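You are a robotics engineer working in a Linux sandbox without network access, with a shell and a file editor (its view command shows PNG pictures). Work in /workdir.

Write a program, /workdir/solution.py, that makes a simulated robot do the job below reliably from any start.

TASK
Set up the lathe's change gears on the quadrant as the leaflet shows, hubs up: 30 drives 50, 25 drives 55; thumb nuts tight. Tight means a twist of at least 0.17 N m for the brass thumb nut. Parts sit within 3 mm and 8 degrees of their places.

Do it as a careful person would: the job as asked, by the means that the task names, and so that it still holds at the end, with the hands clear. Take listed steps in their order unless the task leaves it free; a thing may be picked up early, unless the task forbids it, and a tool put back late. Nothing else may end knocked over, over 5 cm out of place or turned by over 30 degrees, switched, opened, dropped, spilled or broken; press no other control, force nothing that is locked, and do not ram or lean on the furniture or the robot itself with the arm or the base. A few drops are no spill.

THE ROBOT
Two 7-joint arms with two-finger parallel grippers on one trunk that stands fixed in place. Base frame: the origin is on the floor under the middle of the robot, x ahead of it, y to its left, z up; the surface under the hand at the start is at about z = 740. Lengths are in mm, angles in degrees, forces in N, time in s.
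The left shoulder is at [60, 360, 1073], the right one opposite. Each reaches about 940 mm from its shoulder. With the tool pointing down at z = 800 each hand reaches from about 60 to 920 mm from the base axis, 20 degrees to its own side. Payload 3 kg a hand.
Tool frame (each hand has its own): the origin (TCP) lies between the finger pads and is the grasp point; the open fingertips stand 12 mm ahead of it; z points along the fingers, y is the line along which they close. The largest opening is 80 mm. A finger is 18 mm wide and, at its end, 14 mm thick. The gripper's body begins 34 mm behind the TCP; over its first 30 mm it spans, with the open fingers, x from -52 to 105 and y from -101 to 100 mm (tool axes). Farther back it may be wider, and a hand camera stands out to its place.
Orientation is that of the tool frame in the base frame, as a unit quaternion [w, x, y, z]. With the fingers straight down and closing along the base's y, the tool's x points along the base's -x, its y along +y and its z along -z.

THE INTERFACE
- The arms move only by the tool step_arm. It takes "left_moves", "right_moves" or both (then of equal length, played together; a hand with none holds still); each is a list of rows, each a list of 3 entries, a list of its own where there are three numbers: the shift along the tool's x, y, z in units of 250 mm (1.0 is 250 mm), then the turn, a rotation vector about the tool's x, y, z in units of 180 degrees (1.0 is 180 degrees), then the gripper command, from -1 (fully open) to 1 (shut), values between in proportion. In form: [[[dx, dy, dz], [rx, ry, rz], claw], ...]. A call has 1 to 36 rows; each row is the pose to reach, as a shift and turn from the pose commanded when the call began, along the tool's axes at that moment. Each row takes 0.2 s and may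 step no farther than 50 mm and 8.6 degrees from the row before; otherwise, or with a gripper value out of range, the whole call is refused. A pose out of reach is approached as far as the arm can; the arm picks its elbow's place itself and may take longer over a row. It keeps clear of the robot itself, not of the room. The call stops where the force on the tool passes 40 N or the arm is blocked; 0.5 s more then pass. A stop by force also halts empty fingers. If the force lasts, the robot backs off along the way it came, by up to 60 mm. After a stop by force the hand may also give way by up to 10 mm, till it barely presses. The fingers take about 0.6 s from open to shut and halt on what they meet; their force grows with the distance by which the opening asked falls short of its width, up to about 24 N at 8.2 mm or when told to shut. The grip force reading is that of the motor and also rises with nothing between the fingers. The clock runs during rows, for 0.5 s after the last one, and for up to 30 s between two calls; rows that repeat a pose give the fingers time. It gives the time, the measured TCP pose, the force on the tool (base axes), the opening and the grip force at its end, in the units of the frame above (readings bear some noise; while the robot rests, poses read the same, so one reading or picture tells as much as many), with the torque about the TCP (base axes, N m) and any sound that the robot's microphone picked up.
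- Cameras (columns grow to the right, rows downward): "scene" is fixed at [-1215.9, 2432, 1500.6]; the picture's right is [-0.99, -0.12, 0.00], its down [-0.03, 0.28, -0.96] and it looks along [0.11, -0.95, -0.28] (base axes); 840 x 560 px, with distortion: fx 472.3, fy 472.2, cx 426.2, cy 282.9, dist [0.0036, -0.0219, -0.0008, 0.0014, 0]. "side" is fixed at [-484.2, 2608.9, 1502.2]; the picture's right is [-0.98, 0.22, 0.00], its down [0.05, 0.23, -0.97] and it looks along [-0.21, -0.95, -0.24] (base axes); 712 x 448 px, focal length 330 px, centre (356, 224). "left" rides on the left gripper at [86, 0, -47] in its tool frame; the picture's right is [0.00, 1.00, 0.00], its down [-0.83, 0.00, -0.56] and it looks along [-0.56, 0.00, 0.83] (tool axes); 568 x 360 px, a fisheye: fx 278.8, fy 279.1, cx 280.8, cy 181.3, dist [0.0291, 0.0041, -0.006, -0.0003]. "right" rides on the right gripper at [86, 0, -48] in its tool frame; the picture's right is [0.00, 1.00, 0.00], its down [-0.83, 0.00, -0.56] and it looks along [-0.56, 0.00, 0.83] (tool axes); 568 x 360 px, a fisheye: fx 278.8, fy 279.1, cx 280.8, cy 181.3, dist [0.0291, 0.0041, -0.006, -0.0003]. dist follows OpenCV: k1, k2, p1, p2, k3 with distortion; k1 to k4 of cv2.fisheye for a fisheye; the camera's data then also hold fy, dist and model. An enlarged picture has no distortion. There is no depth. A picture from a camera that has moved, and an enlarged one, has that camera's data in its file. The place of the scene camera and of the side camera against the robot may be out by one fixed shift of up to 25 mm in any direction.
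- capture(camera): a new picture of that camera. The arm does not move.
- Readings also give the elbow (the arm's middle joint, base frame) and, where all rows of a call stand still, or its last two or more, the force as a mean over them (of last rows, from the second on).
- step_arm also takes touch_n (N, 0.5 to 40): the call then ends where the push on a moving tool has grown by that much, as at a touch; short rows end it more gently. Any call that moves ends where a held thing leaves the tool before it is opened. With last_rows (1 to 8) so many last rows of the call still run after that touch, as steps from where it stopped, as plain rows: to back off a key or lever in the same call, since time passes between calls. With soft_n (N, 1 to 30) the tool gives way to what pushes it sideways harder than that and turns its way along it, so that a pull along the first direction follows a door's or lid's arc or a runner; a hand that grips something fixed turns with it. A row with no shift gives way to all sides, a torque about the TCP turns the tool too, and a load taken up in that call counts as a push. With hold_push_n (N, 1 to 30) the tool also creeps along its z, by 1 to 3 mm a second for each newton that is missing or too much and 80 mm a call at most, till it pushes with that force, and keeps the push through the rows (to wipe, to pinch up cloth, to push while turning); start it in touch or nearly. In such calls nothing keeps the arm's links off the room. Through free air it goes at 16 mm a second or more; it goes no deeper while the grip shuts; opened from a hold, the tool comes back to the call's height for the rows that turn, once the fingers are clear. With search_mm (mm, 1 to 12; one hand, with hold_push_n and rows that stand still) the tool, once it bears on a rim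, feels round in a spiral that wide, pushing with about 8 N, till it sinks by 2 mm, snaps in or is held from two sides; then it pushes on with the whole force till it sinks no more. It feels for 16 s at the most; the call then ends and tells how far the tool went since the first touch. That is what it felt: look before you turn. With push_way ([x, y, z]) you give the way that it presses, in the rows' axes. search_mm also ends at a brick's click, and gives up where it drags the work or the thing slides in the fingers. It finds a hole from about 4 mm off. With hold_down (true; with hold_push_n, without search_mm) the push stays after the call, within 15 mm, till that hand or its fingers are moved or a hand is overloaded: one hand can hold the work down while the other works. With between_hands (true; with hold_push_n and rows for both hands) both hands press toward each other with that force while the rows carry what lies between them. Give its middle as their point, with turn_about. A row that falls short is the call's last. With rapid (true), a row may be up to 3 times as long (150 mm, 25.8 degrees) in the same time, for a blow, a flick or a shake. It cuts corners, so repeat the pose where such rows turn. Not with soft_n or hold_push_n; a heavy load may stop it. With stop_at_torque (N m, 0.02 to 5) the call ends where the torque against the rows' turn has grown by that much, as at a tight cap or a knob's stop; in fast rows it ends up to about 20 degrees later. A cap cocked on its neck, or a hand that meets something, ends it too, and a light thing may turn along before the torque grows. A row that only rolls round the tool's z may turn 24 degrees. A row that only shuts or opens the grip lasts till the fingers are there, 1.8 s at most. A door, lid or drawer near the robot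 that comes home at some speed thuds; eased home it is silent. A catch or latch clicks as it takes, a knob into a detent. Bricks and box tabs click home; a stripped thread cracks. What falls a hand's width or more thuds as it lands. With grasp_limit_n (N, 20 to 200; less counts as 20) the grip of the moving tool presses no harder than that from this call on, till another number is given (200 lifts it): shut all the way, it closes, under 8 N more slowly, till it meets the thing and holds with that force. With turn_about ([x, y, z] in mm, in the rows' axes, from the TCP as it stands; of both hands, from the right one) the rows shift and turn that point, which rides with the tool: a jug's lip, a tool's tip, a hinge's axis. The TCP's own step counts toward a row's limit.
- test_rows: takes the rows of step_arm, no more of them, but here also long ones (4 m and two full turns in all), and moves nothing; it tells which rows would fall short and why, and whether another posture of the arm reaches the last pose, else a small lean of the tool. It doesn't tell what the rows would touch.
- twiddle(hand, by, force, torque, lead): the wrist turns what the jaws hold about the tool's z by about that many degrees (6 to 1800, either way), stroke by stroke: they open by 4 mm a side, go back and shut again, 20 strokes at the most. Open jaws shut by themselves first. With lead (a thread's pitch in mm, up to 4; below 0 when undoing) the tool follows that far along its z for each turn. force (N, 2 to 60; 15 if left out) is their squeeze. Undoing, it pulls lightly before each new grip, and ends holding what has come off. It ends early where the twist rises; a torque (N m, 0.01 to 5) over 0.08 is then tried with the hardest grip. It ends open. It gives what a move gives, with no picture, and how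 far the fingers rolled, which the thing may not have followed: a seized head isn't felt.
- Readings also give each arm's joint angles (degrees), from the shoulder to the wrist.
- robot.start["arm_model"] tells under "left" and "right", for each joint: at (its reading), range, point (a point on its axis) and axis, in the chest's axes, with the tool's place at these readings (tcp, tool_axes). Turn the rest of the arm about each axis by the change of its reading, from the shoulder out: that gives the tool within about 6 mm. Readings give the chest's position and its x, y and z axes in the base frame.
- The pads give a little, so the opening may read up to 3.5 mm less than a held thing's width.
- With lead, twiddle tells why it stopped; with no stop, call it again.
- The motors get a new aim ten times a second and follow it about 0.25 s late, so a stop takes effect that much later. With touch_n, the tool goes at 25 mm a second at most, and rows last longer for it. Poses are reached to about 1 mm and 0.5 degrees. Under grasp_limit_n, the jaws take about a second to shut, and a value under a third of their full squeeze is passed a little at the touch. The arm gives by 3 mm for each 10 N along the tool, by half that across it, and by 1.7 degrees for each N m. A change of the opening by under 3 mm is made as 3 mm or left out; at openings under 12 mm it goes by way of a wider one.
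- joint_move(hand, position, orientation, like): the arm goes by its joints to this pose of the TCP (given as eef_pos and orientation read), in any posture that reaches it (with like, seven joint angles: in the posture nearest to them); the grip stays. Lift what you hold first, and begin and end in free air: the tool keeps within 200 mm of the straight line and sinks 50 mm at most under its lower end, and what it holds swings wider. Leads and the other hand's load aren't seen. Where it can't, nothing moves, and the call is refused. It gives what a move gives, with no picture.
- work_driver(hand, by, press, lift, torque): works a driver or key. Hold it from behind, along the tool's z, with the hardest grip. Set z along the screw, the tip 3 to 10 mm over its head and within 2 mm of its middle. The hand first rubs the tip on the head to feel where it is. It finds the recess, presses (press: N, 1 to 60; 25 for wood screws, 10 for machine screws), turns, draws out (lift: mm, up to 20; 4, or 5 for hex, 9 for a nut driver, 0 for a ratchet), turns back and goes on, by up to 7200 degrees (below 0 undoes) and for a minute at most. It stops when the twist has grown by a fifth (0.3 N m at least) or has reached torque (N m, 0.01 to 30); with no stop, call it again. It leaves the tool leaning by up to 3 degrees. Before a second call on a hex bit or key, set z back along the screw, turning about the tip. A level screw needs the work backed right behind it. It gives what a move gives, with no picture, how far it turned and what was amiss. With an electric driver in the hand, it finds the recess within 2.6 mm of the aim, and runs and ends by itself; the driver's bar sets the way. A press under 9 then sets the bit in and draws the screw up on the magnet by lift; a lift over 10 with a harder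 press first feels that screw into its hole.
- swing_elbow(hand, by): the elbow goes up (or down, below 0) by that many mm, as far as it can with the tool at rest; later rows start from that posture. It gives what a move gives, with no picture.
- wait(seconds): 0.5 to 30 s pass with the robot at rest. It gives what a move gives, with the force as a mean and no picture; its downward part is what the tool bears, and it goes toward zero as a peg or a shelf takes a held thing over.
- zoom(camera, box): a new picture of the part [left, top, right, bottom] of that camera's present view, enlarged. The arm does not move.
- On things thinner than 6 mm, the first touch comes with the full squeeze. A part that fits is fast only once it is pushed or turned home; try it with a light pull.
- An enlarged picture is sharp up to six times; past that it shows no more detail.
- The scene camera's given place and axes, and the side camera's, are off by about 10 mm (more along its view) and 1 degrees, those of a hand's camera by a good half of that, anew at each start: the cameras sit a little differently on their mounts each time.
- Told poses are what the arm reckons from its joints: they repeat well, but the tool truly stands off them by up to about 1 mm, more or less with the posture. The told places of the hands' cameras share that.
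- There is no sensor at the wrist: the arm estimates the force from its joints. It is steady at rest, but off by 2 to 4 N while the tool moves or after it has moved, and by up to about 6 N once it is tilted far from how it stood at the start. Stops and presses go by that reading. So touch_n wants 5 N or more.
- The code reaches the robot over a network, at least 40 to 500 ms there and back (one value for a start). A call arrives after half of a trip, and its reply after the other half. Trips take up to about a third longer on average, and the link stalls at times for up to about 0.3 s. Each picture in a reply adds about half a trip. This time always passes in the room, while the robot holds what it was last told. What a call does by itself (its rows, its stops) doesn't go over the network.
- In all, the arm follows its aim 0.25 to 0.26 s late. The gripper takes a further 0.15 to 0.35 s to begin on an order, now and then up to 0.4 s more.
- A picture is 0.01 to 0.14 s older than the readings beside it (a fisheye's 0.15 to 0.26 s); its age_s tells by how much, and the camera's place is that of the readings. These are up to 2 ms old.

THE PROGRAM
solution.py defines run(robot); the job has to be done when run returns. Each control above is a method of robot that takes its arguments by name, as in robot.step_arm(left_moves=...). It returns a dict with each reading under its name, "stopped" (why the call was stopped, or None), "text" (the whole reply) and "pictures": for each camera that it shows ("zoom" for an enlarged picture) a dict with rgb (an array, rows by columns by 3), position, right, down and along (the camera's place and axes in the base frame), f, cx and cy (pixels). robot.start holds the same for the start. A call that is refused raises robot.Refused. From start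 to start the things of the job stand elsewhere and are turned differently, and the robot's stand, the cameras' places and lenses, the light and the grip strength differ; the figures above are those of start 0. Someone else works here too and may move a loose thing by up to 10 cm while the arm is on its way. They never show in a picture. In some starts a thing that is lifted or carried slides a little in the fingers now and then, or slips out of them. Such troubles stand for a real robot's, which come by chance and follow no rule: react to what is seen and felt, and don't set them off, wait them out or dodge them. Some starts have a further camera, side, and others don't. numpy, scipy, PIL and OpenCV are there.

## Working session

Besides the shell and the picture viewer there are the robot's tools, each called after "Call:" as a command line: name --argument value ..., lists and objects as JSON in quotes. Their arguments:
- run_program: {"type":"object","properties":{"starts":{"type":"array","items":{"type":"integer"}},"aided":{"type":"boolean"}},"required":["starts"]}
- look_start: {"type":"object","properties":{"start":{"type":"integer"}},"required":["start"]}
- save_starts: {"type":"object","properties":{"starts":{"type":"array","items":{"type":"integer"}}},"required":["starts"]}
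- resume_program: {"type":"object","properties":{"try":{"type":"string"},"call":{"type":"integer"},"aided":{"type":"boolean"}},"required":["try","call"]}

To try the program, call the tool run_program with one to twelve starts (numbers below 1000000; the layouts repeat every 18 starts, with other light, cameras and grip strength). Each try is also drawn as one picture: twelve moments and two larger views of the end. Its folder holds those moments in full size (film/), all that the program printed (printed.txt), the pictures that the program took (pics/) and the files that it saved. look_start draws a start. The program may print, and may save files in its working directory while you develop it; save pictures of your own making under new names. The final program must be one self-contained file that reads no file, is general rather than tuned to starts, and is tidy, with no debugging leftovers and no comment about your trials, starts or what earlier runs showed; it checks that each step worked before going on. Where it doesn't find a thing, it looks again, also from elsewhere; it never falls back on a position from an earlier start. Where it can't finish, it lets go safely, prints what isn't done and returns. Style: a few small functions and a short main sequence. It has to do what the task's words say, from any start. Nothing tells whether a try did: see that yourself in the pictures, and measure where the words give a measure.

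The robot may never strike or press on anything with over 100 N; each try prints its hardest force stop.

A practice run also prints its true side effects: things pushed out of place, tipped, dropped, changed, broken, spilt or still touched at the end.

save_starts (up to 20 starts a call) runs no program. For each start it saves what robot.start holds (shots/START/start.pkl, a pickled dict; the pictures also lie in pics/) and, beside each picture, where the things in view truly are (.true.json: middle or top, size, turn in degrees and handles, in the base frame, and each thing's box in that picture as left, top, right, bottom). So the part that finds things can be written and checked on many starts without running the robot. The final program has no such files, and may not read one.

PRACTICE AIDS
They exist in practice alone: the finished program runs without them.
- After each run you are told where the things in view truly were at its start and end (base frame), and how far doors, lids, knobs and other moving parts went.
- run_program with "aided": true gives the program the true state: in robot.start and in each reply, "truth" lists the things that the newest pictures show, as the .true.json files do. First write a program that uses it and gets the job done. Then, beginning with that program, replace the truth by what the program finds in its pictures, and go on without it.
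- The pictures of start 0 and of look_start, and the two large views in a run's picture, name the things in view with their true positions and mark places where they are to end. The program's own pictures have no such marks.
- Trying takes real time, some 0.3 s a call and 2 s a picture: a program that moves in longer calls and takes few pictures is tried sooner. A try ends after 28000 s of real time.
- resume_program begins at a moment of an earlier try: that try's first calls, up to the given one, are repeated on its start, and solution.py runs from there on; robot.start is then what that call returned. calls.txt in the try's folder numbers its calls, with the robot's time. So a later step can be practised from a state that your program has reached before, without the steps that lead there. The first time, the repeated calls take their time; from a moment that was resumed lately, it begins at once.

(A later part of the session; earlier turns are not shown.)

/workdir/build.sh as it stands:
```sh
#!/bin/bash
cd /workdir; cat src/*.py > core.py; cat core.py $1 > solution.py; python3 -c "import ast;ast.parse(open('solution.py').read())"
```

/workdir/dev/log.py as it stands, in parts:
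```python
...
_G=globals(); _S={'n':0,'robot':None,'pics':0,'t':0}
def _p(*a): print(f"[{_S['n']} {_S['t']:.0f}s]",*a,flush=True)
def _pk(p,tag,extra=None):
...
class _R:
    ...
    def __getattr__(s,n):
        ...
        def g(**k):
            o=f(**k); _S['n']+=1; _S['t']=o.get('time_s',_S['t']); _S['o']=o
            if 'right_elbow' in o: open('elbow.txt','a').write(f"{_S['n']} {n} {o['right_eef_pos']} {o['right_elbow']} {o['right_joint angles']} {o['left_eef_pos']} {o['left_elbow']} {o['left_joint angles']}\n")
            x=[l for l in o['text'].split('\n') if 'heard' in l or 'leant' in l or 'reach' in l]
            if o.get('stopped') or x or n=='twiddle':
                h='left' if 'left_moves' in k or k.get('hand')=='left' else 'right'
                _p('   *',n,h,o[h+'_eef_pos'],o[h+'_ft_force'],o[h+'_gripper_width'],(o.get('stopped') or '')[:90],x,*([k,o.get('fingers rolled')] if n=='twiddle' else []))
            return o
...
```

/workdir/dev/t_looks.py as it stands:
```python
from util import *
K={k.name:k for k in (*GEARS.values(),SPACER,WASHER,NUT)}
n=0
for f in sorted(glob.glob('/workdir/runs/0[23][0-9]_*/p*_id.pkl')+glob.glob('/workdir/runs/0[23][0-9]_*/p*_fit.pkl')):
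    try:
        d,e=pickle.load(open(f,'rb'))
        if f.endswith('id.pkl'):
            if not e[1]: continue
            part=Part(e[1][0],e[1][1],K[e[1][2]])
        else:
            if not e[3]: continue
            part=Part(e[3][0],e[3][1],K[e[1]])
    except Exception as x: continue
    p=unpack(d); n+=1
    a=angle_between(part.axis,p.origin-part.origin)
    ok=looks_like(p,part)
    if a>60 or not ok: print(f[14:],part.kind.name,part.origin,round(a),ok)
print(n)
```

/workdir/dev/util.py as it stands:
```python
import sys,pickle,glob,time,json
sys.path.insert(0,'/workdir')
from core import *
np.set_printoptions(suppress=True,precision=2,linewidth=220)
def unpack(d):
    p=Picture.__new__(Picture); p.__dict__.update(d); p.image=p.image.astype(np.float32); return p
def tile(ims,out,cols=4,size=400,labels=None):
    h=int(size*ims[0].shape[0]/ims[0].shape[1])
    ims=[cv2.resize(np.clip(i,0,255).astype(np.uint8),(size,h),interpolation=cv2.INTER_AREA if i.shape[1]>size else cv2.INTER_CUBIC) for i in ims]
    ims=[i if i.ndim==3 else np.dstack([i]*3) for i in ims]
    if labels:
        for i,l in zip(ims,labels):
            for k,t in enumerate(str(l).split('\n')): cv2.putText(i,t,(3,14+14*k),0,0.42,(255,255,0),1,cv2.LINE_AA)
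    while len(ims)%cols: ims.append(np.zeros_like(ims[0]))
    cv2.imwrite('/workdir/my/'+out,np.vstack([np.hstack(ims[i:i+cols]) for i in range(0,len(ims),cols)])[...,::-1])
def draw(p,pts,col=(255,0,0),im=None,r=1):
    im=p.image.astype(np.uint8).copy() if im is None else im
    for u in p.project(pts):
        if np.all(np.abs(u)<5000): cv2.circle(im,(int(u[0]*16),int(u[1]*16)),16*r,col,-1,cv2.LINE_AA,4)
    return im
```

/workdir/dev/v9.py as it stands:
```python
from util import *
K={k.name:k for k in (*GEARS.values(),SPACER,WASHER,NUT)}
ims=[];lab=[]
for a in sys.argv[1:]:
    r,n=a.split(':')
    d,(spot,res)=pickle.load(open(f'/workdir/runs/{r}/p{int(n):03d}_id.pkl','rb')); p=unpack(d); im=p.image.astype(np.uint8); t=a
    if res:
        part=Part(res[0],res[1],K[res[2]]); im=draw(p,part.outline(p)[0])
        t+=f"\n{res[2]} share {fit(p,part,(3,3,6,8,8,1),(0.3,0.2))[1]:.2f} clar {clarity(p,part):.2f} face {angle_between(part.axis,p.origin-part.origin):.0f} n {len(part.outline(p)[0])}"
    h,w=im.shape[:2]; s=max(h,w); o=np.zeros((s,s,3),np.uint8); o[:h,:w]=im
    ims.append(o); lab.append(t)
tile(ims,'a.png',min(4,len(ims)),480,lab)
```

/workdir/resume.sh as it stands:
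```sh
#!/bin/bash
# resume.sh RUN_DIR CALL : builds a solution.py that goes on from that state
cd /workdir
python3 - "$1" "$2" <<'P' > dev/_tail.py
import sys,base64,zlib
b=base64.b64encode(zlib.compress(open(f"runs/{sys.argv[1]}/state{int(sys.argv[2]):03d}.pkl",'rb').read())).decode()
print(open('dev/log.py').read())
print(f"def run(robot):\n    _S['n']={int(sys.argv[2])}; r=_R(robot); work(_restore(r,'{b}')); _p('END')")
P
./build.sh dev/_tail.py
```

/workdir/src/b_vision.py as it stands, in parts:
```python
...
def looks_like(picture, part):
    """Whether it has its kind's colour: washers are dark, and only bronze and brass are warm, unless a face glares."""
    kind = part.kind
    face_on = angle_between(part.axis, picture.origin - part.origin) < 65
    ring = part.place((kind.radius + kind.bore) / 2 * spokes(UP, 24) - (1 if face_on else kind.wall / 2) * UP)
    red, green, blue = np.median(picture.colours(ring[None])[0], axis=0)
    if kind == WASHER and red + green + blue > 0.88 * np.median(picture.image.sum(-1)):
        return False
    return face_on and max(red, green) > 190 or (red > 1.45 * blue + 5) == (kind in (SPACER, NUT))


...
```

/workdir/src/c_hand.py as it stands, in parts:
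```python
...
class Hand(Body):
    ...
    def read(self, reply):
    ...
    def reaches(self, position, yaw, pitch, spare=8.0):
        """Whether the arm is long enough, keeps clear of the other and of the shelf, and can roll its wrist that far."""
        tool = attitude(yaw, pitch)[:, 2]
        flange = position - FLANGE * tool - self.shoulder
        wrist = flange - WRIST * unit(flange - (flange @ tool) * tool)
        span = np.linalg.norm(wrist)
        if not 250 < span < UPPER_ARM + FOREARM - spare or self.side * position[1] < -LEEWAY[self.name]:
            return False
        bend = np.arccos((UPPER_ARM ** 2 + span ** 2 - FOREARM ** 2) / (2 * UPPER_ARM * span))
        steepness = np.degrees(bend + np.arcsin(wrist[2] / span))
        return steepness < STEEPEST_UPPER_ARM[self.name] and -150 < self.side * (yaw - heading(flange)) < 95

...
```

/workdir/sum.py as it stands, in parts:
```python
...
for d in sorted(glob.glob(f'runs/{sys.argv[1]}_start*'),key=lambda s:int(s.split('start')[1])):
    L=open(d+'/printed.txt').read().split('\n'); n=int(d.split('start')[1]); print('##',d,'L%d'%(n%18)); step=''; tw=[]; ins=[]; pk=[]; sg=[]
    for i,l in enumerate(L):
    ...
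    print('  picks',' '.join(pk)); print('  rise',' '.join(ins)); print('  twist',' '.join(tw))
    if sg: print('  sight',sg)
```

```bash
cd /workdir; sed -i 's/picture.origin - part.origin) < 65/picture.origin - part.origin) < 75/' src/b_vision.py; sed -i 's/"""Whether the arm is long enough, keeps clear of the other and of the shelf, and can roll its wrist that far."""/"""Whether the arm is long enough, keeps off the other and the shelf, and can roll its wrist that far."""/' src/c_hand.py; ./build.sh; awk 'length>120{print FILENAME": "FNR}' src/*.py; cd dev; sed -i 's/a>60/a>69/' t_looks.py; timeout 550 python3 t_looks.py | cut -c1-130 | tail -50; cd ..; grep -n "STEP" runs/037_start18/printed.txt | tail -3
```

```text
026_start2/p190_fit.pkl washer [754.3   55.21 818.45] 36 False
026_start2/p192_fit.pkl washer [754.48  55.39 820.22] 37 False
028_start8/p386_fit.pkl thumb nut [746.25 462.78 766.06] 90 True
032_start8/p317_id.pkl thumb nut [ 428.46 -101.61  751.08] 87 True
033_start14/p105_id.pkl thumb nut [650.91  96.45 761.03] 90 False
033_start14/p106_id.pkl thumb nut [650.99 127.96 759.94] 90 False
033_start15/p196_id.pkl thumb nut [638.68 128.43 760.1 ] 90 False
033_start15/p197_id.pkl thumb nut [638.73 106.21 757.78] 90 False
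033_start15/p222_id.pkl thumb nut [638.24 127.5  762.79] 90 False
033_start15/p338_id.pkl thumb nut [637.7   96.34 761.34] 90 False
037_start18/p122_id.pkl thumb nut [688.23 128.36 759.92] 90 False
037_start18/p123_id.pkl thumb nut [688.17 107.16 763.43] 90 False
037_start18/p367_id.pkl thumb nut [688.89  96.16 760.92] 90 False
037_start18/p369_id.pkl thumb nut [689.   128.47 763.4 ] 90 False
037_start18/p401_id.pkl thumb nut [688.86 128.21 762.94] 90 False
037_start18/p403_id.pkl thumb nut [688.62  99.86 765.47] 90 False
037_start18/p436_id.pkl thumb nut [688.43  99.15 764.58] 90 False
037_start18/p437_id.pkl thumb nut [688.68 127.85 762.79] 90 False
037_start18/p467_id.pkl thumb nut [688.94 128.49 763.2 ] 90 False
037_start18/p470_id.pkl thumb nut [688.68  99.72 764.94] 90 False
037_start18/p500_id.pkl thumb nut [688.7   97.15 760.6 ] 89 False
037_start18/p501_id.pkl thumb nut [688.82 128.48 763.71] 90 False
037_start24/p088_id.pkl thumb nut [638.93 127.83 760.05] 90 False
1615
175:[267 494s] == STEP thumb nut spindle
194:[298 765s] == STEP thumb nut middle
222:[338 1065s] == STEP thumb nut leadscrew
```

```bash
cd /workdir; ./resume.sh 037_start18 298
```

```text
(no output)
```

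Call:
resume_program --try "037_start18" --call 298

```text
start 18: the program ran to its end; ended at 1342 s after 63 calls; force stops 0; side effects: none; picture: runs/038_start18/film.png
truly, at the start (base frame, mm): twenty five tooth gear middle [733.0, -126.0, 757.0], turned -99.0 degrees; thirty tooth gear middle [792.0, 234.0, 757.0], turned -170.0 degrees; fifty tooth gear middle [828.0, 331.0, 757.0], turned 65.0 degrees; fifty five tooth gear middle [790.0, -195.0, 757.0], turned -90.0 degrees; bronze spacer middle [620.0, 348.0, 757.0], turned 19.0 degrees; bronze spacer middle [821.0, 137.0, 757.0], turned -170.0 degrees; black stud washer middle [635.0, 260.0, 759.0], turned -90.0 degrees; black stud washer middle [635.0, 200.0, 759.0], turned -90.0 degrees; black stud washer middle [635.0, 140.0, 759.0], turned -90.0 degrees; brass thumb nut middle [549.0, -104.0, 746.0], turned 71.0 degrees; brass thumb nut middle [592.0, -213.0, 755.0], turned 150.0 degrees; brass thumb nut middle [657.0, -138.0, 755.0], turned -105.0 degrees; gear quadrant middle [740.0, 55.0, 790.0], turned -90.0 degrees; gear kit board middle [720.0, 55.0, 751.0], turned -90.0 degrees; forty tooth gear middle [695.0, -195.0, 757.0], turned -90.0 degrees; yellow duster middle [728.0, 525.0, 766.0], its own corners [[703.0, 480.0, 741.0], [618.0, 539.0, 744.0], [763.0, 518.0, 810.0], [779.0, 438.0, 747.0]], 19% lying open
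truly, at the end (base frame, mm): twenty five tooth gear middle [754.0, 55.0, 806.0], turned -80.0 degrees; thirty tooth gear middle [733.0, 101.0, 789.0], turned -163.0 degrees; fifty tooth gear middle [754.0, 55.0, 789.0], turned 18.0 degrees; fifty five tooth gear middle [732.0, 10.0, 806.0], turned -99.0 degrees; bronze spacer middle [732.0, 10.0, 789.0], turned 18.0 degrees; bronze spacer middle [733.0, 101.0, 806.0], turned -167.0 degrees; black stud washer middle [731.0, 10.0, 817.0], turned -89.0 degrees; black stud washer middle [733.0, 101.0, 817.0], turned -81.0 degrees; black stud washer middle [753.0, 55.0, 817.0], turned -78.0 degrees; brass thumb nut middle [754.0, 55.0, 825.0], turned 96.0 degrees; brass thumb nut middle [732.0, 10.0, 825.0], turned 123.0 degrees; brass thumb nut middle [733.0, 101.0, 825.0], turned -78.0 degrees; forty tooth gear middle [695.0, -195.0, 757.0], turned -90.0 degrees; yellow duster middle [728.0, 525.0, 766.0], its own corners [[703.0, 480.0, 741.0], [618.0, 539.0, 744.0], [763.0, 518.0, 810.0], [779.0, 438.0, 747.0]], 19% lying open; gear quadrant middle [740.0, 55.0, 790.0], turned -91.0 degrees; gear kit board middle [720.0, 55.0, 751.0], turned -90.0 degrees
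d': 1.25} 930.0
[314 956s]    * twiddle left [753.4, 55.1, 837.2] [0.1, -0.7, -1.0] 35.6 the twist at the wrist rose to the torque asked for [] {'hand': 'left', 'by': 1100, 'torque': 0.1, 'lead': 1.25} 125.0
[315 965s]    * twiddle left [753.0, 55.0, 837.4] [0.9, 2.6, -1.3] 35.6  [] {'hand': 'left', 'by': 60, 'torque': 0.27} 60.0
[325 1027s] wring [753.   55.3 833.6]
[326 1040s]    * twiddle left [753.0, 55.3, 833.6] [1.0, 0.8, -0.2] 37.0 the twist at the wrist rose to the torque asked for [] {'hand': 'left', 'by': 40, 'torque': 0.18} 1.0
[329 1044s]   fit thumb nut [753.41  55.51 831.01] ax [-0.  0.  1.] ph 0.0 0.85
[329 1044s] INSPECT middle thumb nut [ 0.09 -0.12  0.73]
[329 1044s] == STEP thumb nut leadscrew
[332 1052s]   fit thumb nut [ 591.73 -212.66  761.27] ax [-0.01 -0.    1.  ] ph -0.0 0.87
[335 1058s] feel 0.5 [ 591.71 -212.66  763.74] off [ 0.49  0.06 -0.04] F [0.5, -0.7, 0.0]
[337 1063s] picked right yaw 16 pitch 0 w 22.7 thumb nut [0.48 0.06 2.43] ax [ 0.01  0.   -1.  ] ph -164.0
[338 1063s]   fit thumb nut [ 591.27 -213.16  864.24] ax [ 0.01 -0.01  1.  ] ph -0.0 0.87
[338 1063s] hold thumb nut [ 0.87 -0.03  2.16] ax [-0.01 -0.   -1.  ] ph -164.0 w 22.7
[338 1063s] plan_place 0
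[340 1068s] sight [-0.25  0.14 -0.05] -0.48
[341 1068s]   fit thumb nut [732.51   9.99 862.54] ax [ 0.   -0.01  1.  ] ph -15.5 0.88
[341 1068s] hold thumb nut [ 0.38 -0.01  2.36] ax [-0. -0. -1.] ph -164.0 w 22.7
[343 1073s] feel 2.5 [732.37  10.14 839.26] off [-0.07 -0.04  2.54] F [-1.3, -1.9, 2.3]
[344 1143s]    * twiddle right [731.8, 10.4, 838.6] [-0.6, -0.1, 0.3] 35.9  [] {'hand': 'right', 'by': 1100, 'torque': 0.1, 'lead': 1.25} 980.0
[345 1212s]    * twiddle right [732.1, 10.0, 834.7] [-0.8, 1.2, 0.7] 35.9  [] {'hand': 'right', 'by': 1100, 'torque': 0.1, 'lead': 1.25} 900.0
[346 1248s]    * twiddle right [732.0, 10.0, 833.4] [-1.0, -0.7, -0.2] 35.9 the twist at the wrist rose to the torque asked for [] {'hand': 'right', 'by': 1100, 'torque': 0.1, 'lead': 1.25} 261.0
[347 1265s]    * twiddle right [731.8, 10.0, 833.3] [-0.9, 0.1, -0.2] 35.9  [] {'hand': 'right', 'by': 60, 'torque': 0.27} 60.0
[356 1320s] wring [732.2   9.5 834.5]
[357 1333s]    * twiddle right [732.1, 9.6, 834.7] [-1.2, 0.0, -0.9] 37.0 the twist at the wrist rose to the torque asked for [] {'hand': 'right', 'by': 40, 'torque': 0.18} 2.0
[360 1337s]   fit thumb nut [732.12   9.89 831.68] ax [-0.01 -0.    1.  ] ph 0.0 0.88
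[360 1337s] INSPECT leadscrew thumb nut [-0.37 -0.07  0.93]
[361 1342s] END
```

```bash
cd /workdir; python3 - <<'P'
s=open('dev/log.py').read()
s=s.replace('''def _p(*a): print(f"[{_S['n']} {_S['t']:.0f}s]",*a,flush=True)''','''import builtins
def _p(*a): builtins.print(f"[{_S['n']} {_S['t']:.0f}s]",*a,file=open('log.txt','a'),flush=True)
def print(*a): builtins.print(*a); builtins.print(*a,file=open('log.txt','a'),flush=True)''')
s=s.replace("if o.get('stopped') or x or n=='twiddle':","if n=='swing_elbow': x=[l for l in x if 'reach' not in l]\n            if o.get('stopped') or x or n=='twiddle':")
open('dev/log.py','w').write(s)
s=open('sum.py').read().replace("open(d+'/printed.txt')","open((glob.glob(d+'/log.txt')+[d+'/printed.txt'])[0])")
s=s.replace("    if sg: print('  sight',sg)","""    if sg: print('  sight',sg)
    E=[eval(re.findall(r'\\[.*?\\]',l)[1]) for l in open(d+'/elbow.txt')]; print('  right elbow min y',min(e[1] for e in E),'max z',max(e[2] for e in E))""")
open('sum.py','w').write(s)
P
python3 sum.py 037 | grep elbow\ min; ./build.sh dev/log.py
```

```text
  right elbow min y -378.1 max z 1374.1
  right elbow min y -349.0 max z 1381.9
  right elbow min y -360.9 max z 1374.0
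  right elbow min y -367.1 max z 1387.0
  right elbow min y -377.1 max z 1383.8
  right elbow min y -402.1 max z 1382.2
  right elbow min y -405.0 max z 1382.0
  right elbow min y -362.1 max z 1379.9
```

Call:
run_program --starts '[25,26,27,28,29,32,33,34,36,39]'

```text
start 25: the program ran to its end; ended at 3970 s after 1997 calls; force stops 0; side effects: gears washer2 on the floor; picture: runs/039_start25/film.png
truly, at the start (base frame, mm): twenty five tooth gear middle [614.0, -105.0, 757.0], turned 58.0 degrees; thirty tooth gear middle [781.0, 198.0, 757.0], turned 80.0 degrees; fifty tooth gear middle [743.0, 354.0, 757.0], turned 113.0 degrees; fifty five tooth gear middle [752.0, -175.0, 757.0], turned -156.0 degrees; bronze spacer middle [719.0, 221.0, 757.0], turned 124.0 degrees; bronze spacer middle [596.0, 364.0, 757.0], turned 23.0 degrees; black stud washer middle [585.0, 260.0, 759.0], turned -90.0 degrees; black stud washer middle [585.0, 200.0, 759.0], turned -90.0 degrees; black stud washer middle [585.0, 140.0, 759.0], turned -90.0 degrees; brass thumb nut middle [568.0, 55.0, 755.0], turned -74.0 degrees; brass thumb nut middle [567.0, -195.0, 755.0], turned -30.0 degrees; brass thumb nut middle [541.0, -128.0, 755.0], turned -172.0 degrees; forty tooth gear middle [645.0, -195.0, 757.0], turned -90.0 degrees; gear quadrant middle [690.0, 55.0, 790.0], turned -90.0 degrees; gear kit board middle [670.0, 55.0, 751.0], turned -90.0 degrees; yellow duster middle [678.0, 525.0, 766.0], its own corners [[653.0, 480.0, 741.0], [568.0, 539.0, 744.0], [713.0, 518.0, 810.0], [729.0, 438.0, 747.0]], 19% lying open
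truly, at the end (base frame, mm): thirty tooth gear middle [683.0, 101.0, 789.0], turned 93.0 degrees; fifty tooth gear middle [704.0, 55.0, 789.0], turned 82.0 degrees; fifty five tooth gear middle [683.0, 10.0, 806.0], turned -140.0 degrees; bronze spacer middle [683.0, 101.0, 806.0], turned 15.0 degrees; black stud washer middle [683.0, 101.0, 817.0], turned -74.0 degrees; black stud washer middle [-244.0, -501.0, 2.0], turned 23.0 degrees; brass thumb nut middle [568.0, 55.0, 755.0], turned -74.0 degrees; brass thumb nut middle [567.0, -195.0, 755.0], turned -30.0 degrees; brass thumb nut middle [541.0, -128.0, 755.0], turned -172.0 degrees; forty tooth gear middle [645.0, -195.0, 757.0], turned -90.0 degrees; yellow duster middle [678.0, 525.0, 766.0], its own corners [[653.0, 480.0, 741.0], [568.0, 539.0, 744.0], [713.0, 518.0, 810.0], [729.0, 438.0, 747.0]], 19% lying open; gear quadrant middle [690.0, 55.0, 790.0], turned -90.0 degrees; gear kit board middle [670.0, 55.0, 751.0], turned -90.0 degrees
Trying again: the 55 tooth gear is not between the fingers.
Trying again: the washer is not between the fingers.
Trying again: no washer is to be seen.
Trying again: no washer is to be seen.
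Trying again: no washer is to be seen.
Trying again: no washer is to be seen.
Trying again: no washer is to be seen.
Trying again: no washer is to be seen.
Trying again: no washer is to be seen.
Trying again: no washer is to be seen.
Trying again: no washer is to be seen.
Trying again: no washer is to be seen.
Trying again: no washer is to be seen.
Trying again: no washer is to be seen.
Trying again: no washer is to be seen.
Trying again: no washer is to be seen.
Trying again: no washer is to be seen.
Stopped: no washer is to be seen. Not done: washer on the leadscrew stud, thumb nut on the spindle stud, thumb nut on the middle stud, thumb nut on the leadscrew stud

start 26: the program ran to its end; ended at 1335 s after 349 calls; force stops 0; side effects: none; picture: runs/039_start26/film.png
truly, at the start (base frame, mm): twenty five tooth gear middle [777.0, -125.0, 757.0], turned 101.0 degrees; thirty tooth gear middle [739.0, 266.0, 757.0], turned -165.0 degrees; fifty tooth gear middle [720.0, 358.0, 757.0], turned 102.0 degrees; fifty five tooth gear middle [769.0, -253.0, 757.0], turned 167.0 degrees; bronze spacer middle [781.0, 105.0, 757.0], turned 77.0 degrees; bronze spacer middle [634.0, 359.0, 757.0], turned 103.0 degrees; black stud washer middle [585.0, 260.0, 759.0], turned -90.0 degrees; black stud washer middle [585.0, 200.0, 759.0], turned -90.0 degrees; black stud washer middle [585.0, 140.0, 759.0], turned -90.0 degrees; brass thumb nut middle [542.0, 112.0, 755.0], turned 119.0 degrees; brass thumb nut middle [506.0, -70.0, 746.0], turned -43.0 degrees; brass thumb nut middle [543.0, 56.0, 755.0], turned 40.0 degrees; gear quadrant middle [690.0, 55.0, 790.0], turned -90.0 degrees; gear kit board middle [670.0, 55.0, 751.0], turned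 -90.0 degrees; forty tooth gear middle [645.0, -195.0, 757.0], turned -90.0 degrees
truly, at the end (base frame, mm): twenty five tooth gear middle [704.0, 55.0, 806.0], turned 80.0 degrees; thirty tooth gear middle [683.0, 100.0, 789.0], turned -157.0 degrees; fifty tooth gear middle [704.0, 55.0, 789.0], turned 72.0 degrees; fifty five tooth gear middle [682.0, 10.0, 806.0], turned 169.0 degrees; bronze spacer middle [682.0, 9.0, 789.0], turned 96.0 degrees; bronze spacer middle [683.0, 101.0, 806.0], turned -168.0 degrees; black stud washer middle [682.0, 10.0, 817.0], turned -86.0 degrees; black stud washer middle [703.0, 54.0, 817.0], turned -81.0 degrees; black stud washer middle [683.0, 101.0, 817.0], turned -141.0 degrees; brass thumb nut middle [704.0, 55.0, 825.0], turned 65.0 degrees; brass thumb nut middle [682.0, 9.0, 825.0], turned -70.0 degrees; brass thumb nut middle [683.0, 101.0, 825.0], turned 62.0 degrees; forty tooth gear middle [645.0, -195.0, 757.0], turned -90.0 degrees; yellow duster middle [678.0, 525.0, 766.0], its own corners [[654.0, 479.0, 741.0], [568.0, 539.0, 744.0], [713.0, 518.0, 810.0], [729.0, 438.0, 747.0]], 19% lying open; gear leaflet middle [928.0, 18.0, 873.0], turned -90.0 degrees; gear quadrant middle [690.0, 55.0, 790.0], turned -91.0 degrees
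Trying again: the spacer is not between the fingers.
Trying again: the 50 tooth gear is not between the fingers.

start 27: the program ran to its end; ended at 1301 s after 329 calls; force stops 0; side effects: none; picture: runs/039_start27/film.png
truly, at the start (base frame, mm): twenty five tooth gear middle [781.0, 7.0, 757.0], turned -7.0 degrees; thirty tooth gear middle [605.0, 364.0, 757.0], turned -66.0 degrees; fifty tooth gear middle [758.0, 257.0, 757.0], turned -40.0 degrees; fifty five tooth gear middle [757.0, -188.0, 757.0], turned -58.0 degrees; bronze spacer middle [639.0, 241.0, 757.0], turned -124.0 degrees; bronze spacer middle [631.0, 194.0, 757.0], turned -42.0 degrees; black stud washer middle [585.0, 260.0, 759.0], turned -90.0 degrees; black stud washer middle [585.0, 200.0, 759.0], turned -90.0 degrees; black stud washer middle [585.0, 140.0, 759.0], turned -90.0 degrees; brass thumb nut middle [496.0, 38.0, 746.0], turned 90.0 degrees; brass thumb nut middle [500.0, -63.0, 746.0], turned 129.0 degrees; brass thumb nut middle [591.0, 97.0, 755.0], turned -77.0 degrees; forty tooth gear middle [645.0, -195.0, 757.0], turned -90.0 degrees; gear quadrant middle [690.0, 55.0, 790.0], turned -90.0 degrees; gear kit board middle [670.0, 55.0, 751.0], turned -90.0 degrees
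truly, at the end (base frame, mm): twenty five tooth gear middle [703.0, 55.0, 806.0], turned -41.0 degrees; thirty tooth gear middle [683.0, 101.0, 789.0], turned -71.0 degrees; fifty tooth gear middle [703.0, 55.0, 789.0], turned -88.0 degrees; fifty five tooth gear middle [681.0, 10.0, 806.0], turned -59.0 degrees; bronze spacer middle [683.0, 101.0, 806.0], turned -113.0 degrees; bronze spacer middle [681.0, 10.0, 789.0], turned -35.0 degrees; black stud washer middle [703.0, 55.0, 817.0], turned -87.0 degrees; black stud washer middle [683.0, 101.0, 817.0], turned -84.0 degrees; black stud washer middle [680.0, 10.0, 817.0], turned -58.0 degrees; brass thumb nut middle [683.0, 101.0, 825.0], turned 112.0 degrees; brass thumb nut middle [681.0, 10.0, 825.0], turned 87.0 degrees; brass thumb nut middle [703.0, 55.0, 825.0], turned -60.0 degrees; forty tooth gear middle [645.0, -195.0, 757.0], turned -90.0 degrees; yellow duster middle [678.0, 525.0, 766.0], its own corners [[653.0, 480.0, 741.0], [568.0, 539.0, 744.0], [713.0, 518.0, 810.0], [729.0, 438.0, 747.0]], 19% lying open; gear leaflet middle [928.0, 35.0, 873.0], turned -88.0 degrees; gear quadrant middle [689.0, 56.0, 790.0], turned -91.0 degrees
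Trying again: the spacer is not between the fingers.

start 28: the program ran to its end; ended at 1226 s after 357 calls; force stops 0; side effects: none; picture: runs/039_start28/film.png
truly, at the start (base frame, mm): twenty five tooth gear middle [683.0, -97.0, 757.0], turned 137.0 degrees; thirty tooth gear middle [835.0, 135.0, 757.0], turned 94.0 degrees; fifty tooth gear middle [783.0, 293.0, 757.0], turned -176.0 degrees; fifty five tooth gear middle [828.0, -207.0, 757.0], turned 178.0 degrees; bronze spacer middle [691.0, 289.0, 757.0], turned 97.0 degrees; bronze spacer middle [660.0, 341.0, 757.0], turned -139.0 degrees; black stud washer middle [635.0, 260.0, 759.0], turned -90.0 degrees; black stud washer middle [635.0, 200.0, 759.0], turned -90.0 degrees; black stud washer middle [635.0, 140.0, 759.0], turned -90.0 degrees; brass thumb nut middle [556.0, 122.0, 746.0], turned -86.0 degrees; brass thumb nut middle [636.0, 40.0, 755.0], turned 15.0 degrees; brass thumb nut middle [566.0, -5.0, 746.0], turned 176.0 degrees; forty tooth gear middle [695.0, -195.0, 757.0], turned -90.0 degrees
truly, at the end (base frame, mm): twenty five tooth gear middle [754.0, 54.0, 806.0], turned -175.0 degrees; thirty tooth gear middle [733.0, 100.0, 789.0], turned 107.0 degrees; fifty tooth gear middle [754.0, 54.0, 789.0], turned 137.0 degrees; fifty five tooth gear middle [732.0, 9.0, 806.0], turned -167.0 degrees; bronze spacer middle [733.0, 100.0, 806.0], turned -130.0 degrees; black stud washer middle [732.0, 10.0, 817.0], turned -98.0 degrees; black stud washer middle [733.0, 100.0, 817.0], turned -82.0 degrees; black stud washer middle [754.0, 55.0, 817.0], turned -75.0 degrees; brass thumb nut middle [754.0, 55.0, 825.0], turned -75.0 degrees; brass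 thumb nut middle [733.0, 100.0, 825.0], turned 38.0 degrees; brass thumb nut middle [732.0, 9.0, 825.0], turned 170.0 degrees; forty tooth gear middle [695.0, -195.0, 757.0], turned -90.0 degrees; yellow duster middle [728.0, 525.0, 766.0], its own corners [[704.0, 479.0, 741.0], [618.0, 539.0, 744.0], [763.0, 518.0, 810.0], [779.0, 438.0, 747.0]], 19% lying open; gear quadrant middle [740.0, 55.0, 790.0], turned -91.0 degrees; gear kit board middle [720.0, 55.0, 751.0], turned -90.0 degrees
Trying again: the spacer is not between the fingers.
Trying again: the 55 tooth gear is not between the fingers.
Trying again: the washer is not between the fingers.

start 29: the program ran to its end; ended at 1301 s after 343 calls; force stops 0; side effects: none; picture: runs/039_start29/film.png
truly, at the start (base frame, mm): twenty five tooth gear middle [644.0, -112.0, 757.0], turned 154.0 degrees; thirty tooth gear middle [758.0, 284.0, 757.0], turned 118.0 degrees; fifty tooth gear middle [719.0, 364.0, 757.0], turned -77.0 degrees; fifty five tooth gear middle [730.0, -239.0, 757.0], turned -79.0 degrees; bronze spacer middle [683.0, 294.0, 757.0], turned -90.0 degrees; bronze spacer middle [603.0, 355.0, 757.0], turned 34.0 degrees; black stud washer middle [585.0, 260.0, 759.0], turned -90.0 degrees; black stud washer middle [585.0, 200.0, 759.0], turned -90.0 degrees; black stud washer middle [585.0, 140.0, 759.0], turned -90.0 degrees; brass thumb nut middle [536.0, 84.0, 755.0], turned 165.0 degrees; brass thumb nut middle [499.0, -56.0, 746.0], turned -162.0 degrees; brass thumb nut middle [602.0, -24.0, 755.0], turned -93.0 degrees; forty tooth gear middle [645.0, -195.0, 757.0], turned -90.0 degrees; gear quadrant middle [690.0, 55.0, 790.0], turned -90.0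 degrees; gear kit board middle [670.0, 55.0, 751.0], turned -90.0 degrees; yellow duster middle [678.0, 525.0, 766.0], its own corners [[653.0, 480.0, 741.0], [568.0, 539.0, 744.0], [713.0, 518.0, 810.0], [729.0, 438.0, 747.0]], 19% lying open
truly, at the end (base frame, mm): twenty five tooth gear middle [704.0, 55.0, 806.0], turned 130.0 degrees; thirty tooth gear middle [683.0, 101.0, 789.0], turned 125.0 degrees; fifty tooth gear middle [703.0, 55.0, 789.0], turned -162.0 degrees; fifty five tooth gear middle [682.0, 10.0, 806.0], turned -77.0 degrees; bronze spacer middle [683.0, 101.0, 806.0], turned -82.0 degrees; bronze spacer middle [682.0, 10.0, 789.0], turned 39.0 degrees; black stud washer middle [682.0, 9.0, 817.0], turned -84.0 degrees; black stud washer middle [704.0, 55.0, 817.0], turned -79.0 degrees; black stud washer middle [683.0, 101.0, 817.0], turned -140.0 degrees; brass thumb nut middle [683.0, 101.0, 825.0], turned 118.0 degrees; brass thumb nut middle [704.0, 55.0, 825.0], turned 160.0 degrees; brass thumb nut middle [682.0, 10.0, 825.0], turned -81.0 degrees; forty tooth gear middle [645.0, -195.0, 757.0], turned -90.0 degrees; yellow duster middle [678.0, 525.0, 766.0], its own corners [[653.0, 480.0, 741.0], [568.0, 539.0, 744.0], [713.0, 518.0, 810.0], [729.0, 438.0, 747.0]], 19% lying open; gear leaflet middle [926.0, 25.0, 873.0], turned -92.0 degrees; gear quadrant middle [690.0, 55.0, 790.0], turned -91.0 degrees
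Trying again: the 50 tooth gear is not between the fingers.
Trying again: the spacer is no longer where it lay.

start 32: the program ran to its end; ended at 1128 s after 360 calls; force stops 0; side effects: none; picture: runs/039_start32/film.png
truly, at the start (base frame, mm): twenty five tooth gear middle [671.0, -94.0, 757.0], turned -57.0 degrees; thirty tooth gear middle [603.0, 357.0, 757.0], turned -130.0 degrees; fifty tooth gear middle [728.0, 327.0, 757.0], turned -166.0 degrees; fifty five tooth gear middle [753.0, -221.0, 757.0], turned 144.0 degrees; bronze spacer middle [747.0, 181.0, 757.0], turned -94.0 degrees; bronze spacer middle [772.0, 135.0, 757.0], turned 21.0 degrees; black stud washer middle [585.0, 260.0, 759.0], turned -90.0 degrees; black stud washer middle [585.0, 200.0, 759.0], turned -90.0 degrees; black stud washer middle [585.0, 140.0, 759.0], turned -90.0 degrees; brass thumb nut middle [578.0, 13.0, 755.0], turned 14.0 degrees; brass thumb nut middle [595.0, -133.0, 755.0], turned 171.0 degrees; brass thumb nut middle [526.0, -35.0, 751.0], turned -102.0 degrees; gear quadrant middle [690.0, 55.0, 790.0], turned -90.0 degrees; gear kit board middle [670.0, 55.0, 751.0], turned -90.0 degrees; forty tooth gear middle [645.0, -195.0, 757.0], turned -90.0 degrees
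truly, at the end (base frame, mm): twenty five tooth gear middle [705.0, 55.0, 806.0], turned -79.0 degrees; thirty tooth gear middle [683.0, 101.0, 789.0], turned -131.0 degrees; fifty tooth gear middle [705.0, 55.0, 789.0], turned 143.0 degrees; fifty five tooth gear middle [683.0, 10.0, 806.0], turned 137.0 degrees; bronze spacer middle [683.0, 100.0, 806.0], turned -14.0 degrees; bronze spacer middle [683.0, 9.0, 789.0], turned 49.0 degrees; black stud washer middle [683.0, 9.0, 817.0], turned -78.0 degrees; black stud washer middle [705.0, 55.0, 817.0], turned -74.0 degrees; black stud washer middle [683.0, 100.0, 817.0], turned -134.0 degrees; brass thumb nut middle [683.0, 100.0, 825.0], turned -21.0 degrees; brass thumb nut middle [705.0, 55.0, 825.0], turned 143.0 degrees; brass thumb nut middle [683.0, 9.0, 825.0], turned -154.0 degrees; forty tooth gear middle [645.0, -195.0, 757.0], turned -90.0 degrees; yellow duster middle [678.0, 525.0, 766.0], its own corners [[654.0, 479.0, 741.0], [568.0, 539.0, 744.0], [713.0, 518.0, 810.0], [729.0, 438.0, 747.0]], 19% lying open; gear leaflet middle [930.0, -35.0, 873.0], turned -90.0 degrees; gear quadrant middle [691.0, 55.0, 790.0], turned -90.0 degrees
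Trying again: the spacer is no longer where it lay.
Trying again: the spacer is no longer where it lay.
Trying again: the spacer is not between the fingers.
Trying again: the thumb nut needs a better hold.
Trying again: the thumb nut is not between the fingers.

start 33: the program ran to its end; ended at 1304 s after 330 calls; force stops 0; side effects: none; picture: runs/039_start33/film.png
truly, at the start (base frame, mm): twenty five tooth gear middle [633.0, -128.0, 757.0], turned -157.0 degrees; thirty tooth gear middle [614.0, 344.0, 757.0], turned 102.0 degrees; fifty tooth gear middle [756.0, 353.0, 757.0], turned -37.0 degrees; fifty five tooth gear middle [758.0, -217.0, 757.0], turned -16.0 degrees; bronze spacer middle [722.0, -107.0, 757.0], turned 11.0 degrees; bronze spacer middle [543.0, 174.0, 757.0], turned -32.0 degrees; black stud washer middle [585.0, 260.0, 759.0], turned -90.0 degrees; black stud washer middle [585.0, 200.0, 759.0], turned -90.0 degrees; black stud washer middle [585.0, 140.0, 759.0], turned -90.0 degrees; brass thumb nut middle [547.0, -19.0, 755.0], turned -113.0 degrees; brass thumb nut middle [509.0, -71.0, 746.0], turned -41.0 degrees; brass thumb nut middle [550.0, 40.0, 755.0], turned 99.0 degrees; forty tooth gear middle [645.0, -195.0, 757.0], turned -90.0 degrees; gear quadrant middle [690.0, 55.0, 790.0], turned -90.0 degrees; gear kit board middle [670.0, 55.0, 751.0], turned -90.0 degrees
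truly, at the end (base frame, mm): twenty five tooth gear middle [704.0, 55.0, 806.0], turned -118.0 degrees; thirty tooth gear middle [683.0, 101.0, 789.0], turned 94.0 degrees; fifty tooth gear middle [704.0, 55.0, 789.0], turned -86.0 degrees; fifty five tooth gear middle [682.0, 10.0, 806.0], turned -23.0 degrees; bronze spacer middle [683.0, 101.0, 806.0], turned -16.0 degrees; bronze spacer middle [682.0, 10.0, 789.0], turned -79.0 degrees; black stud washer middle [682.0, 10.0, 817.0], turned -83.0 degrees; black stud washer middle [703.0, 55.0, 817.0], turned -80.0 degrees; black stud washer middle [683.0, 101.0, 817.0], turned -143.0 degrees; brass thumb nut middle [704.0, 55.0, 825.0], turned -158.0 degrees; brass thumb nut middle [682.0, 10.0, 825.0], turned 20.0 degrees; brass thumb nut middle [683.0, 101.0, 825.0], turned 50.0 degrees; forty tooth gear middle [645.0, -195.0, 757.0], turned -90.0 degrees; yellow duster middle [678.0, 525.0, 766.0], its own corners [[653.0, 480.0, 741.0], [568.0, 539.0, 744.0], [713.0, 518.0, 810.0], [729.0, 438.0, 747.0]], 19% lying open; gear leaflet middle [932.0, 27.0, 873.0], turned -91.0 degrees; gear quadrant middle [690.0, 55.0, 790.0], turned -91.0 degrees
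Trying again: the thumb nut is not between the fingers.

start 34: the program ran to its end; ended at 1225 s after 309 calls; force stops 0; side effects: none; picture: runs/039_start34/film.png
truly, at the start (base frame, mm): twenty five tooth gear middle [824.0, 141.0, 757.0], turned -71.0 degrees; thirty tooth gear middle [756.0, 190.0, 757.0], turned -90.0 degrees; fifty tooth gear middle [825.0, 294.0, 757.0], turned 123.0 degrees; fifty five tooth gear middle [832.0, -264.0, 757.0], turned 17.0 degrees; bronze spacer middle [705.0, 282.0, 757.0], turned 141.0 degrees; bronze spacer middle [559.0, 99.0, 748.0], turned -137.0 degrees; black stud washer middle [635.0, 210.0, 759.0], turned -90.0 degrees; black stud washer middle [635.0, 150.0, 759.0], turned -90.0 degrees; black stud washer middle [635.0, 90.0, 759.0], turned -90.0 degrees; brass thumb nut middle [542.0, -65.0, 746.0], turned -131.0 degrees; brass thumb nut middle [660.0, -152.0, 755.0], turned -136.0 degrees; brass thumb nut middle [557.0, 43.0, 746.0], turned -24.0 degrees; forty tooth gear middle [695.0, -245.0, 757.0], turned -90.0 degrees; yellow duster middle [728.0, 475.0, 766.0], its own corners [[703.0, 430.0, 741.0], [618.0, 489.0, 744.0], [763.0, 468.0, 810.0], [779.0, 388.0, 747.0]], 19% lying open; gear quadrant middle [740.0, 5.0, 790.0], turned -90.0 degrees; gear kit board middle [720.0, 5.0, 751.0], turned -90.0 degrees
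truly, at the end (base frame, mm): twenty five tooth gear middle [754.0, 5.0, 806.0], turned -103.0 degrees; thirty tooth gear middle [734.0, 51.0, 789.0], turned -79.0 degrees; fifty tooth gear middle [754.0, 5.0, 789.0], turned 75.0 degrees; fifty five tooth gear middle [732.0, -40.0, 806.0], turned 22.0 degrees; bronze spacer middle [732.0, -40.0, 789.0], turned 148.0 degrees; bronze spacer middle [734.0, 51.0, 806.0], turned -125.0 degrees; black stud washer middle [732.0, -40.0, 817.0], turned -83.0 degrees; black stud washer middle [733.0, 51.0, 817.0], turned -78.0 degrees; black stud washer middle [754.0, 5.0, 817.0], turned -74.0 degrees; brass thumb nut middle [734.0, 51.0, 825.0], turned -176.0 degrees; brass thumb nut middle [754.0, 5.0, 825.0], turned -169.0 degrees; brass thumb nut middle [732.0, -40.0, 825.0], turned -21.0 degrees; forty tooth gear middle [695.0, -245.0, 757.0], turned -90.0 degrees; gear quadrant middle [740.0, 5.0, 790.0], turned -91.0 degrees; yellow duster middle [728.0, 475.0, 766.0], its own corners [[703.0, 430.0, 741.0], [618.0, 489.0, 744.0], [763.0, 468.0, 810.0], [779.0, 388.0, 747.0]], 19% lying open; gear kit board middle [720.0, 5.0, 751.0], turned -90.0 degrees

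start 36: the program ran to its end; ended at 1134 s after 326 calls; force stops 0; side effects: none; picture: runs/039_start36/film.png
truly, at the start (base frame, mm): twenty five tooth gear middle [733.0, -126.0, 757.0], turned -99.0 degrees; thirty tooth gear middle [792.0, 234.0, 757.0], turned -170.0 degrees; fifty tooth gear middle [828.0, 331.0, 757.0], turned 65.0 degrees; fifty five tooth gear middle [790.0, -195.0, 757.0], turned -90.0 degrees; bronze spacer middle [620.0, 348.0, 757.0], turned 19.0 degrees; bronze spacer middle [821.0, 137.0, 757.0], turned -170.0 degrees; black stud washer middle [635.0, 260.0, 759.0], turned -90.0 degrees; black stud washer middle [635.0, 200.0, 759.0], turned -90.0 degrees; black stud washer middle [635.0, 140.0, 759.0], turned -90.0 degrees; brass thumb nut middle [549.0, -105.0, 746.0], turned 71.0 degrees; brass thumb nut middle [592.0, -213.0, 755.0], turned 150.0 degrees; brass thumb nut middle [657.0, -138.0, 755.0], turned -105.0 degrees; gear quadrant middle [740.0, 55.0, 790.0], turned -90.0 degrees; gear kit board middle [720.0, 55.0, 751.0], turned -90.0 degrees; forty tooth gear middle [695.0, -195.0, 757.0], turned -90.0 degrees
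truly, at the end (base frame, mm): twenty five tooth gear middle [753.0, 55.0, 806.0], turned -79.0 degrees; thirty tooth gear middle [733.0, 100.0, 789.0], turned -163.0 degrees; fifty tooth gear middle [753.0, 55.0, 789.0], turned 18.0 degrees; fifty five tooth gear middle [732.0, 9.0, 806.0], turned -93.0 degrees; bronze spacer middle [732.0, 9.0, 789.0], turned 18.0 degrees; bronze spacer middle [733.0, 100.0, 806.0], turned -158.0 degrees; black stud washer middle [732.0, 9.0, 817.0], turned -82.0 degrees; black stud washer middle [733.0, 101.0, 817.0], turned -82.0 degrees; black stud washer middle [753.0, 55.0, 817.0], turned -71.0 degrees; brass thumb nut middle [753.0, 55.0, 825.0], turned 105.0 degrees; brass thumb nut middle [732.0, 9.0, 825.0], turned 132.0 degrees; brass thumb nut middle [732.0, 100.0, 825.0], turned -76.0 degrees; forty tooth gear middle [695.0, -195.0, 757.0], turned -90.0 degrees; yellow duster middle [728.0, 525.0, 766.0], its own corners [[704.0, 479.0, 741.0], [618.0, 539.0, 744.0], [763.0, 518.0, 810.0], [779.0, 438.0, 747.0]], 19% lying open; gear quadrant middle [739.0, 55.0, 790.0], turned -90.0 degrees; gear kit board middle [720.0, 55.0, 751.0], turned -90.0 degrees
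Trying again: the 50 tooth gear is not between the fingers.
Trying again: the 25 tooth gear needs a better hold.

start 39: the program ran to its end; ended at 1346 s after 371 calls; force stops 0; side effects: none; picture: runs/039_start39/film.png
truly, at the start (base frame, mm): twenty five tooth gear middle [776.0, -124.0, 757.0], turned -70.0 degrees; thirty tooth gear middle [530.0, 204.0, 756.0], turned -91.0 degrees; fifty tooth gear middle [734.0, 274.0, 757.0], turned 143.0 degrees; fifty five tooth gear middle [740.0, -195.0, 757.0], turned -90.0 degrees; bronze spacer middle [689.0, 198.0, 757.0], turned -36.0 degrees; bronze spacer middle [629.0, 345.0, 757.0], turned -117.0 degrees; black stud washer middle [585.0, 260.0, 759.0], turned -90.0 degrees; black stud washer middle [585.0, 200.0, 759.0], turned -90.0 degrees; black stud washer middle [585.0, 140.0, 759.0], turned -90.0 degrees; brass thumb nut middle [470.0, 45.0, 746.0], turned -22.0 degrees; brass thumb nut middle [557.0, -131.0, 755.0], turned 19.0 degrees; brass thumb nut middle [525.0, 110.0, 751.0], turned -50.0 degrees; forty tooth gear middle [645.0, -195.0, 757.0], turned -90.0 degrees; gear quadrant middle [690.0, 55.0, 790.0], turned -90.0 degrees; gear kit board middle [670.0, 55.0, 751.0], turned -90.0 degrees; gear leaflet middle [931.0, 72.0, 873.0], turned -90.0 degrees
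truly, at the end (base frame, mm): twenty five tooth gear middle [704.0, 55.0, 806.0], turned -91.0 degrees; thirty tooth gear middle [683.0, 102.0, 789.0], turned -91.0 degrees; fifty tooth gear middle [704.0, 55.0, 789.0], turned 97.0 degrees; fifty five tooth gear middle [682.0, 10.0, 806.0], turned -107.0 degrees; bronze spacer middle [683.0, 101.0, 806.0], turned -43.0 degrees; bronze spacer middle [682.0, 10.0, 789.0], turned -114.0 degrees; black stud washer middle [703.0, 56.0, 817.0], turned -84.0 degrees; black stud washer middle [682.0, 10.0, 817.0], turned -78.0 degrees; black stud washer middle [683.0, 102.0, 817.0], turned -140.0 degrees; brass thumb nut middle [683.0, 101.0, 825.0], turned -76.0 degrees; brass thumb nut middle [704.0, 56.0, 825.0], turned 51.0 degrees; brass thumb nut middle [682.0, 10.0, 825.0], turned -90.0 degrees; forty tooth gear middle [645.0, -195.0, 757.0], turned -90.0 degrees; yellow duster middle [678.0, 525.0, 766.0], its own corners [[654.0, 479.0, 741.0], [568.0, 539.0, 744.0], [713.0, 518.0, 810.0], [729.0, 438.0, 747.0]], 19% lying open; gear quadrant middle [690.0, 56.0, 790.0], turned -91.0 degrees; gear kit board middle [670.0, 55.0, 751.0], turned -90.0 degrees
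Trying again: the spacer is no longer where it lay.
Trying again: the spacer is not between the fingers.
Trying again: the 55 tooth gear is no longer where it lay.
Trying again: the thumb nut needs a better hold.
```

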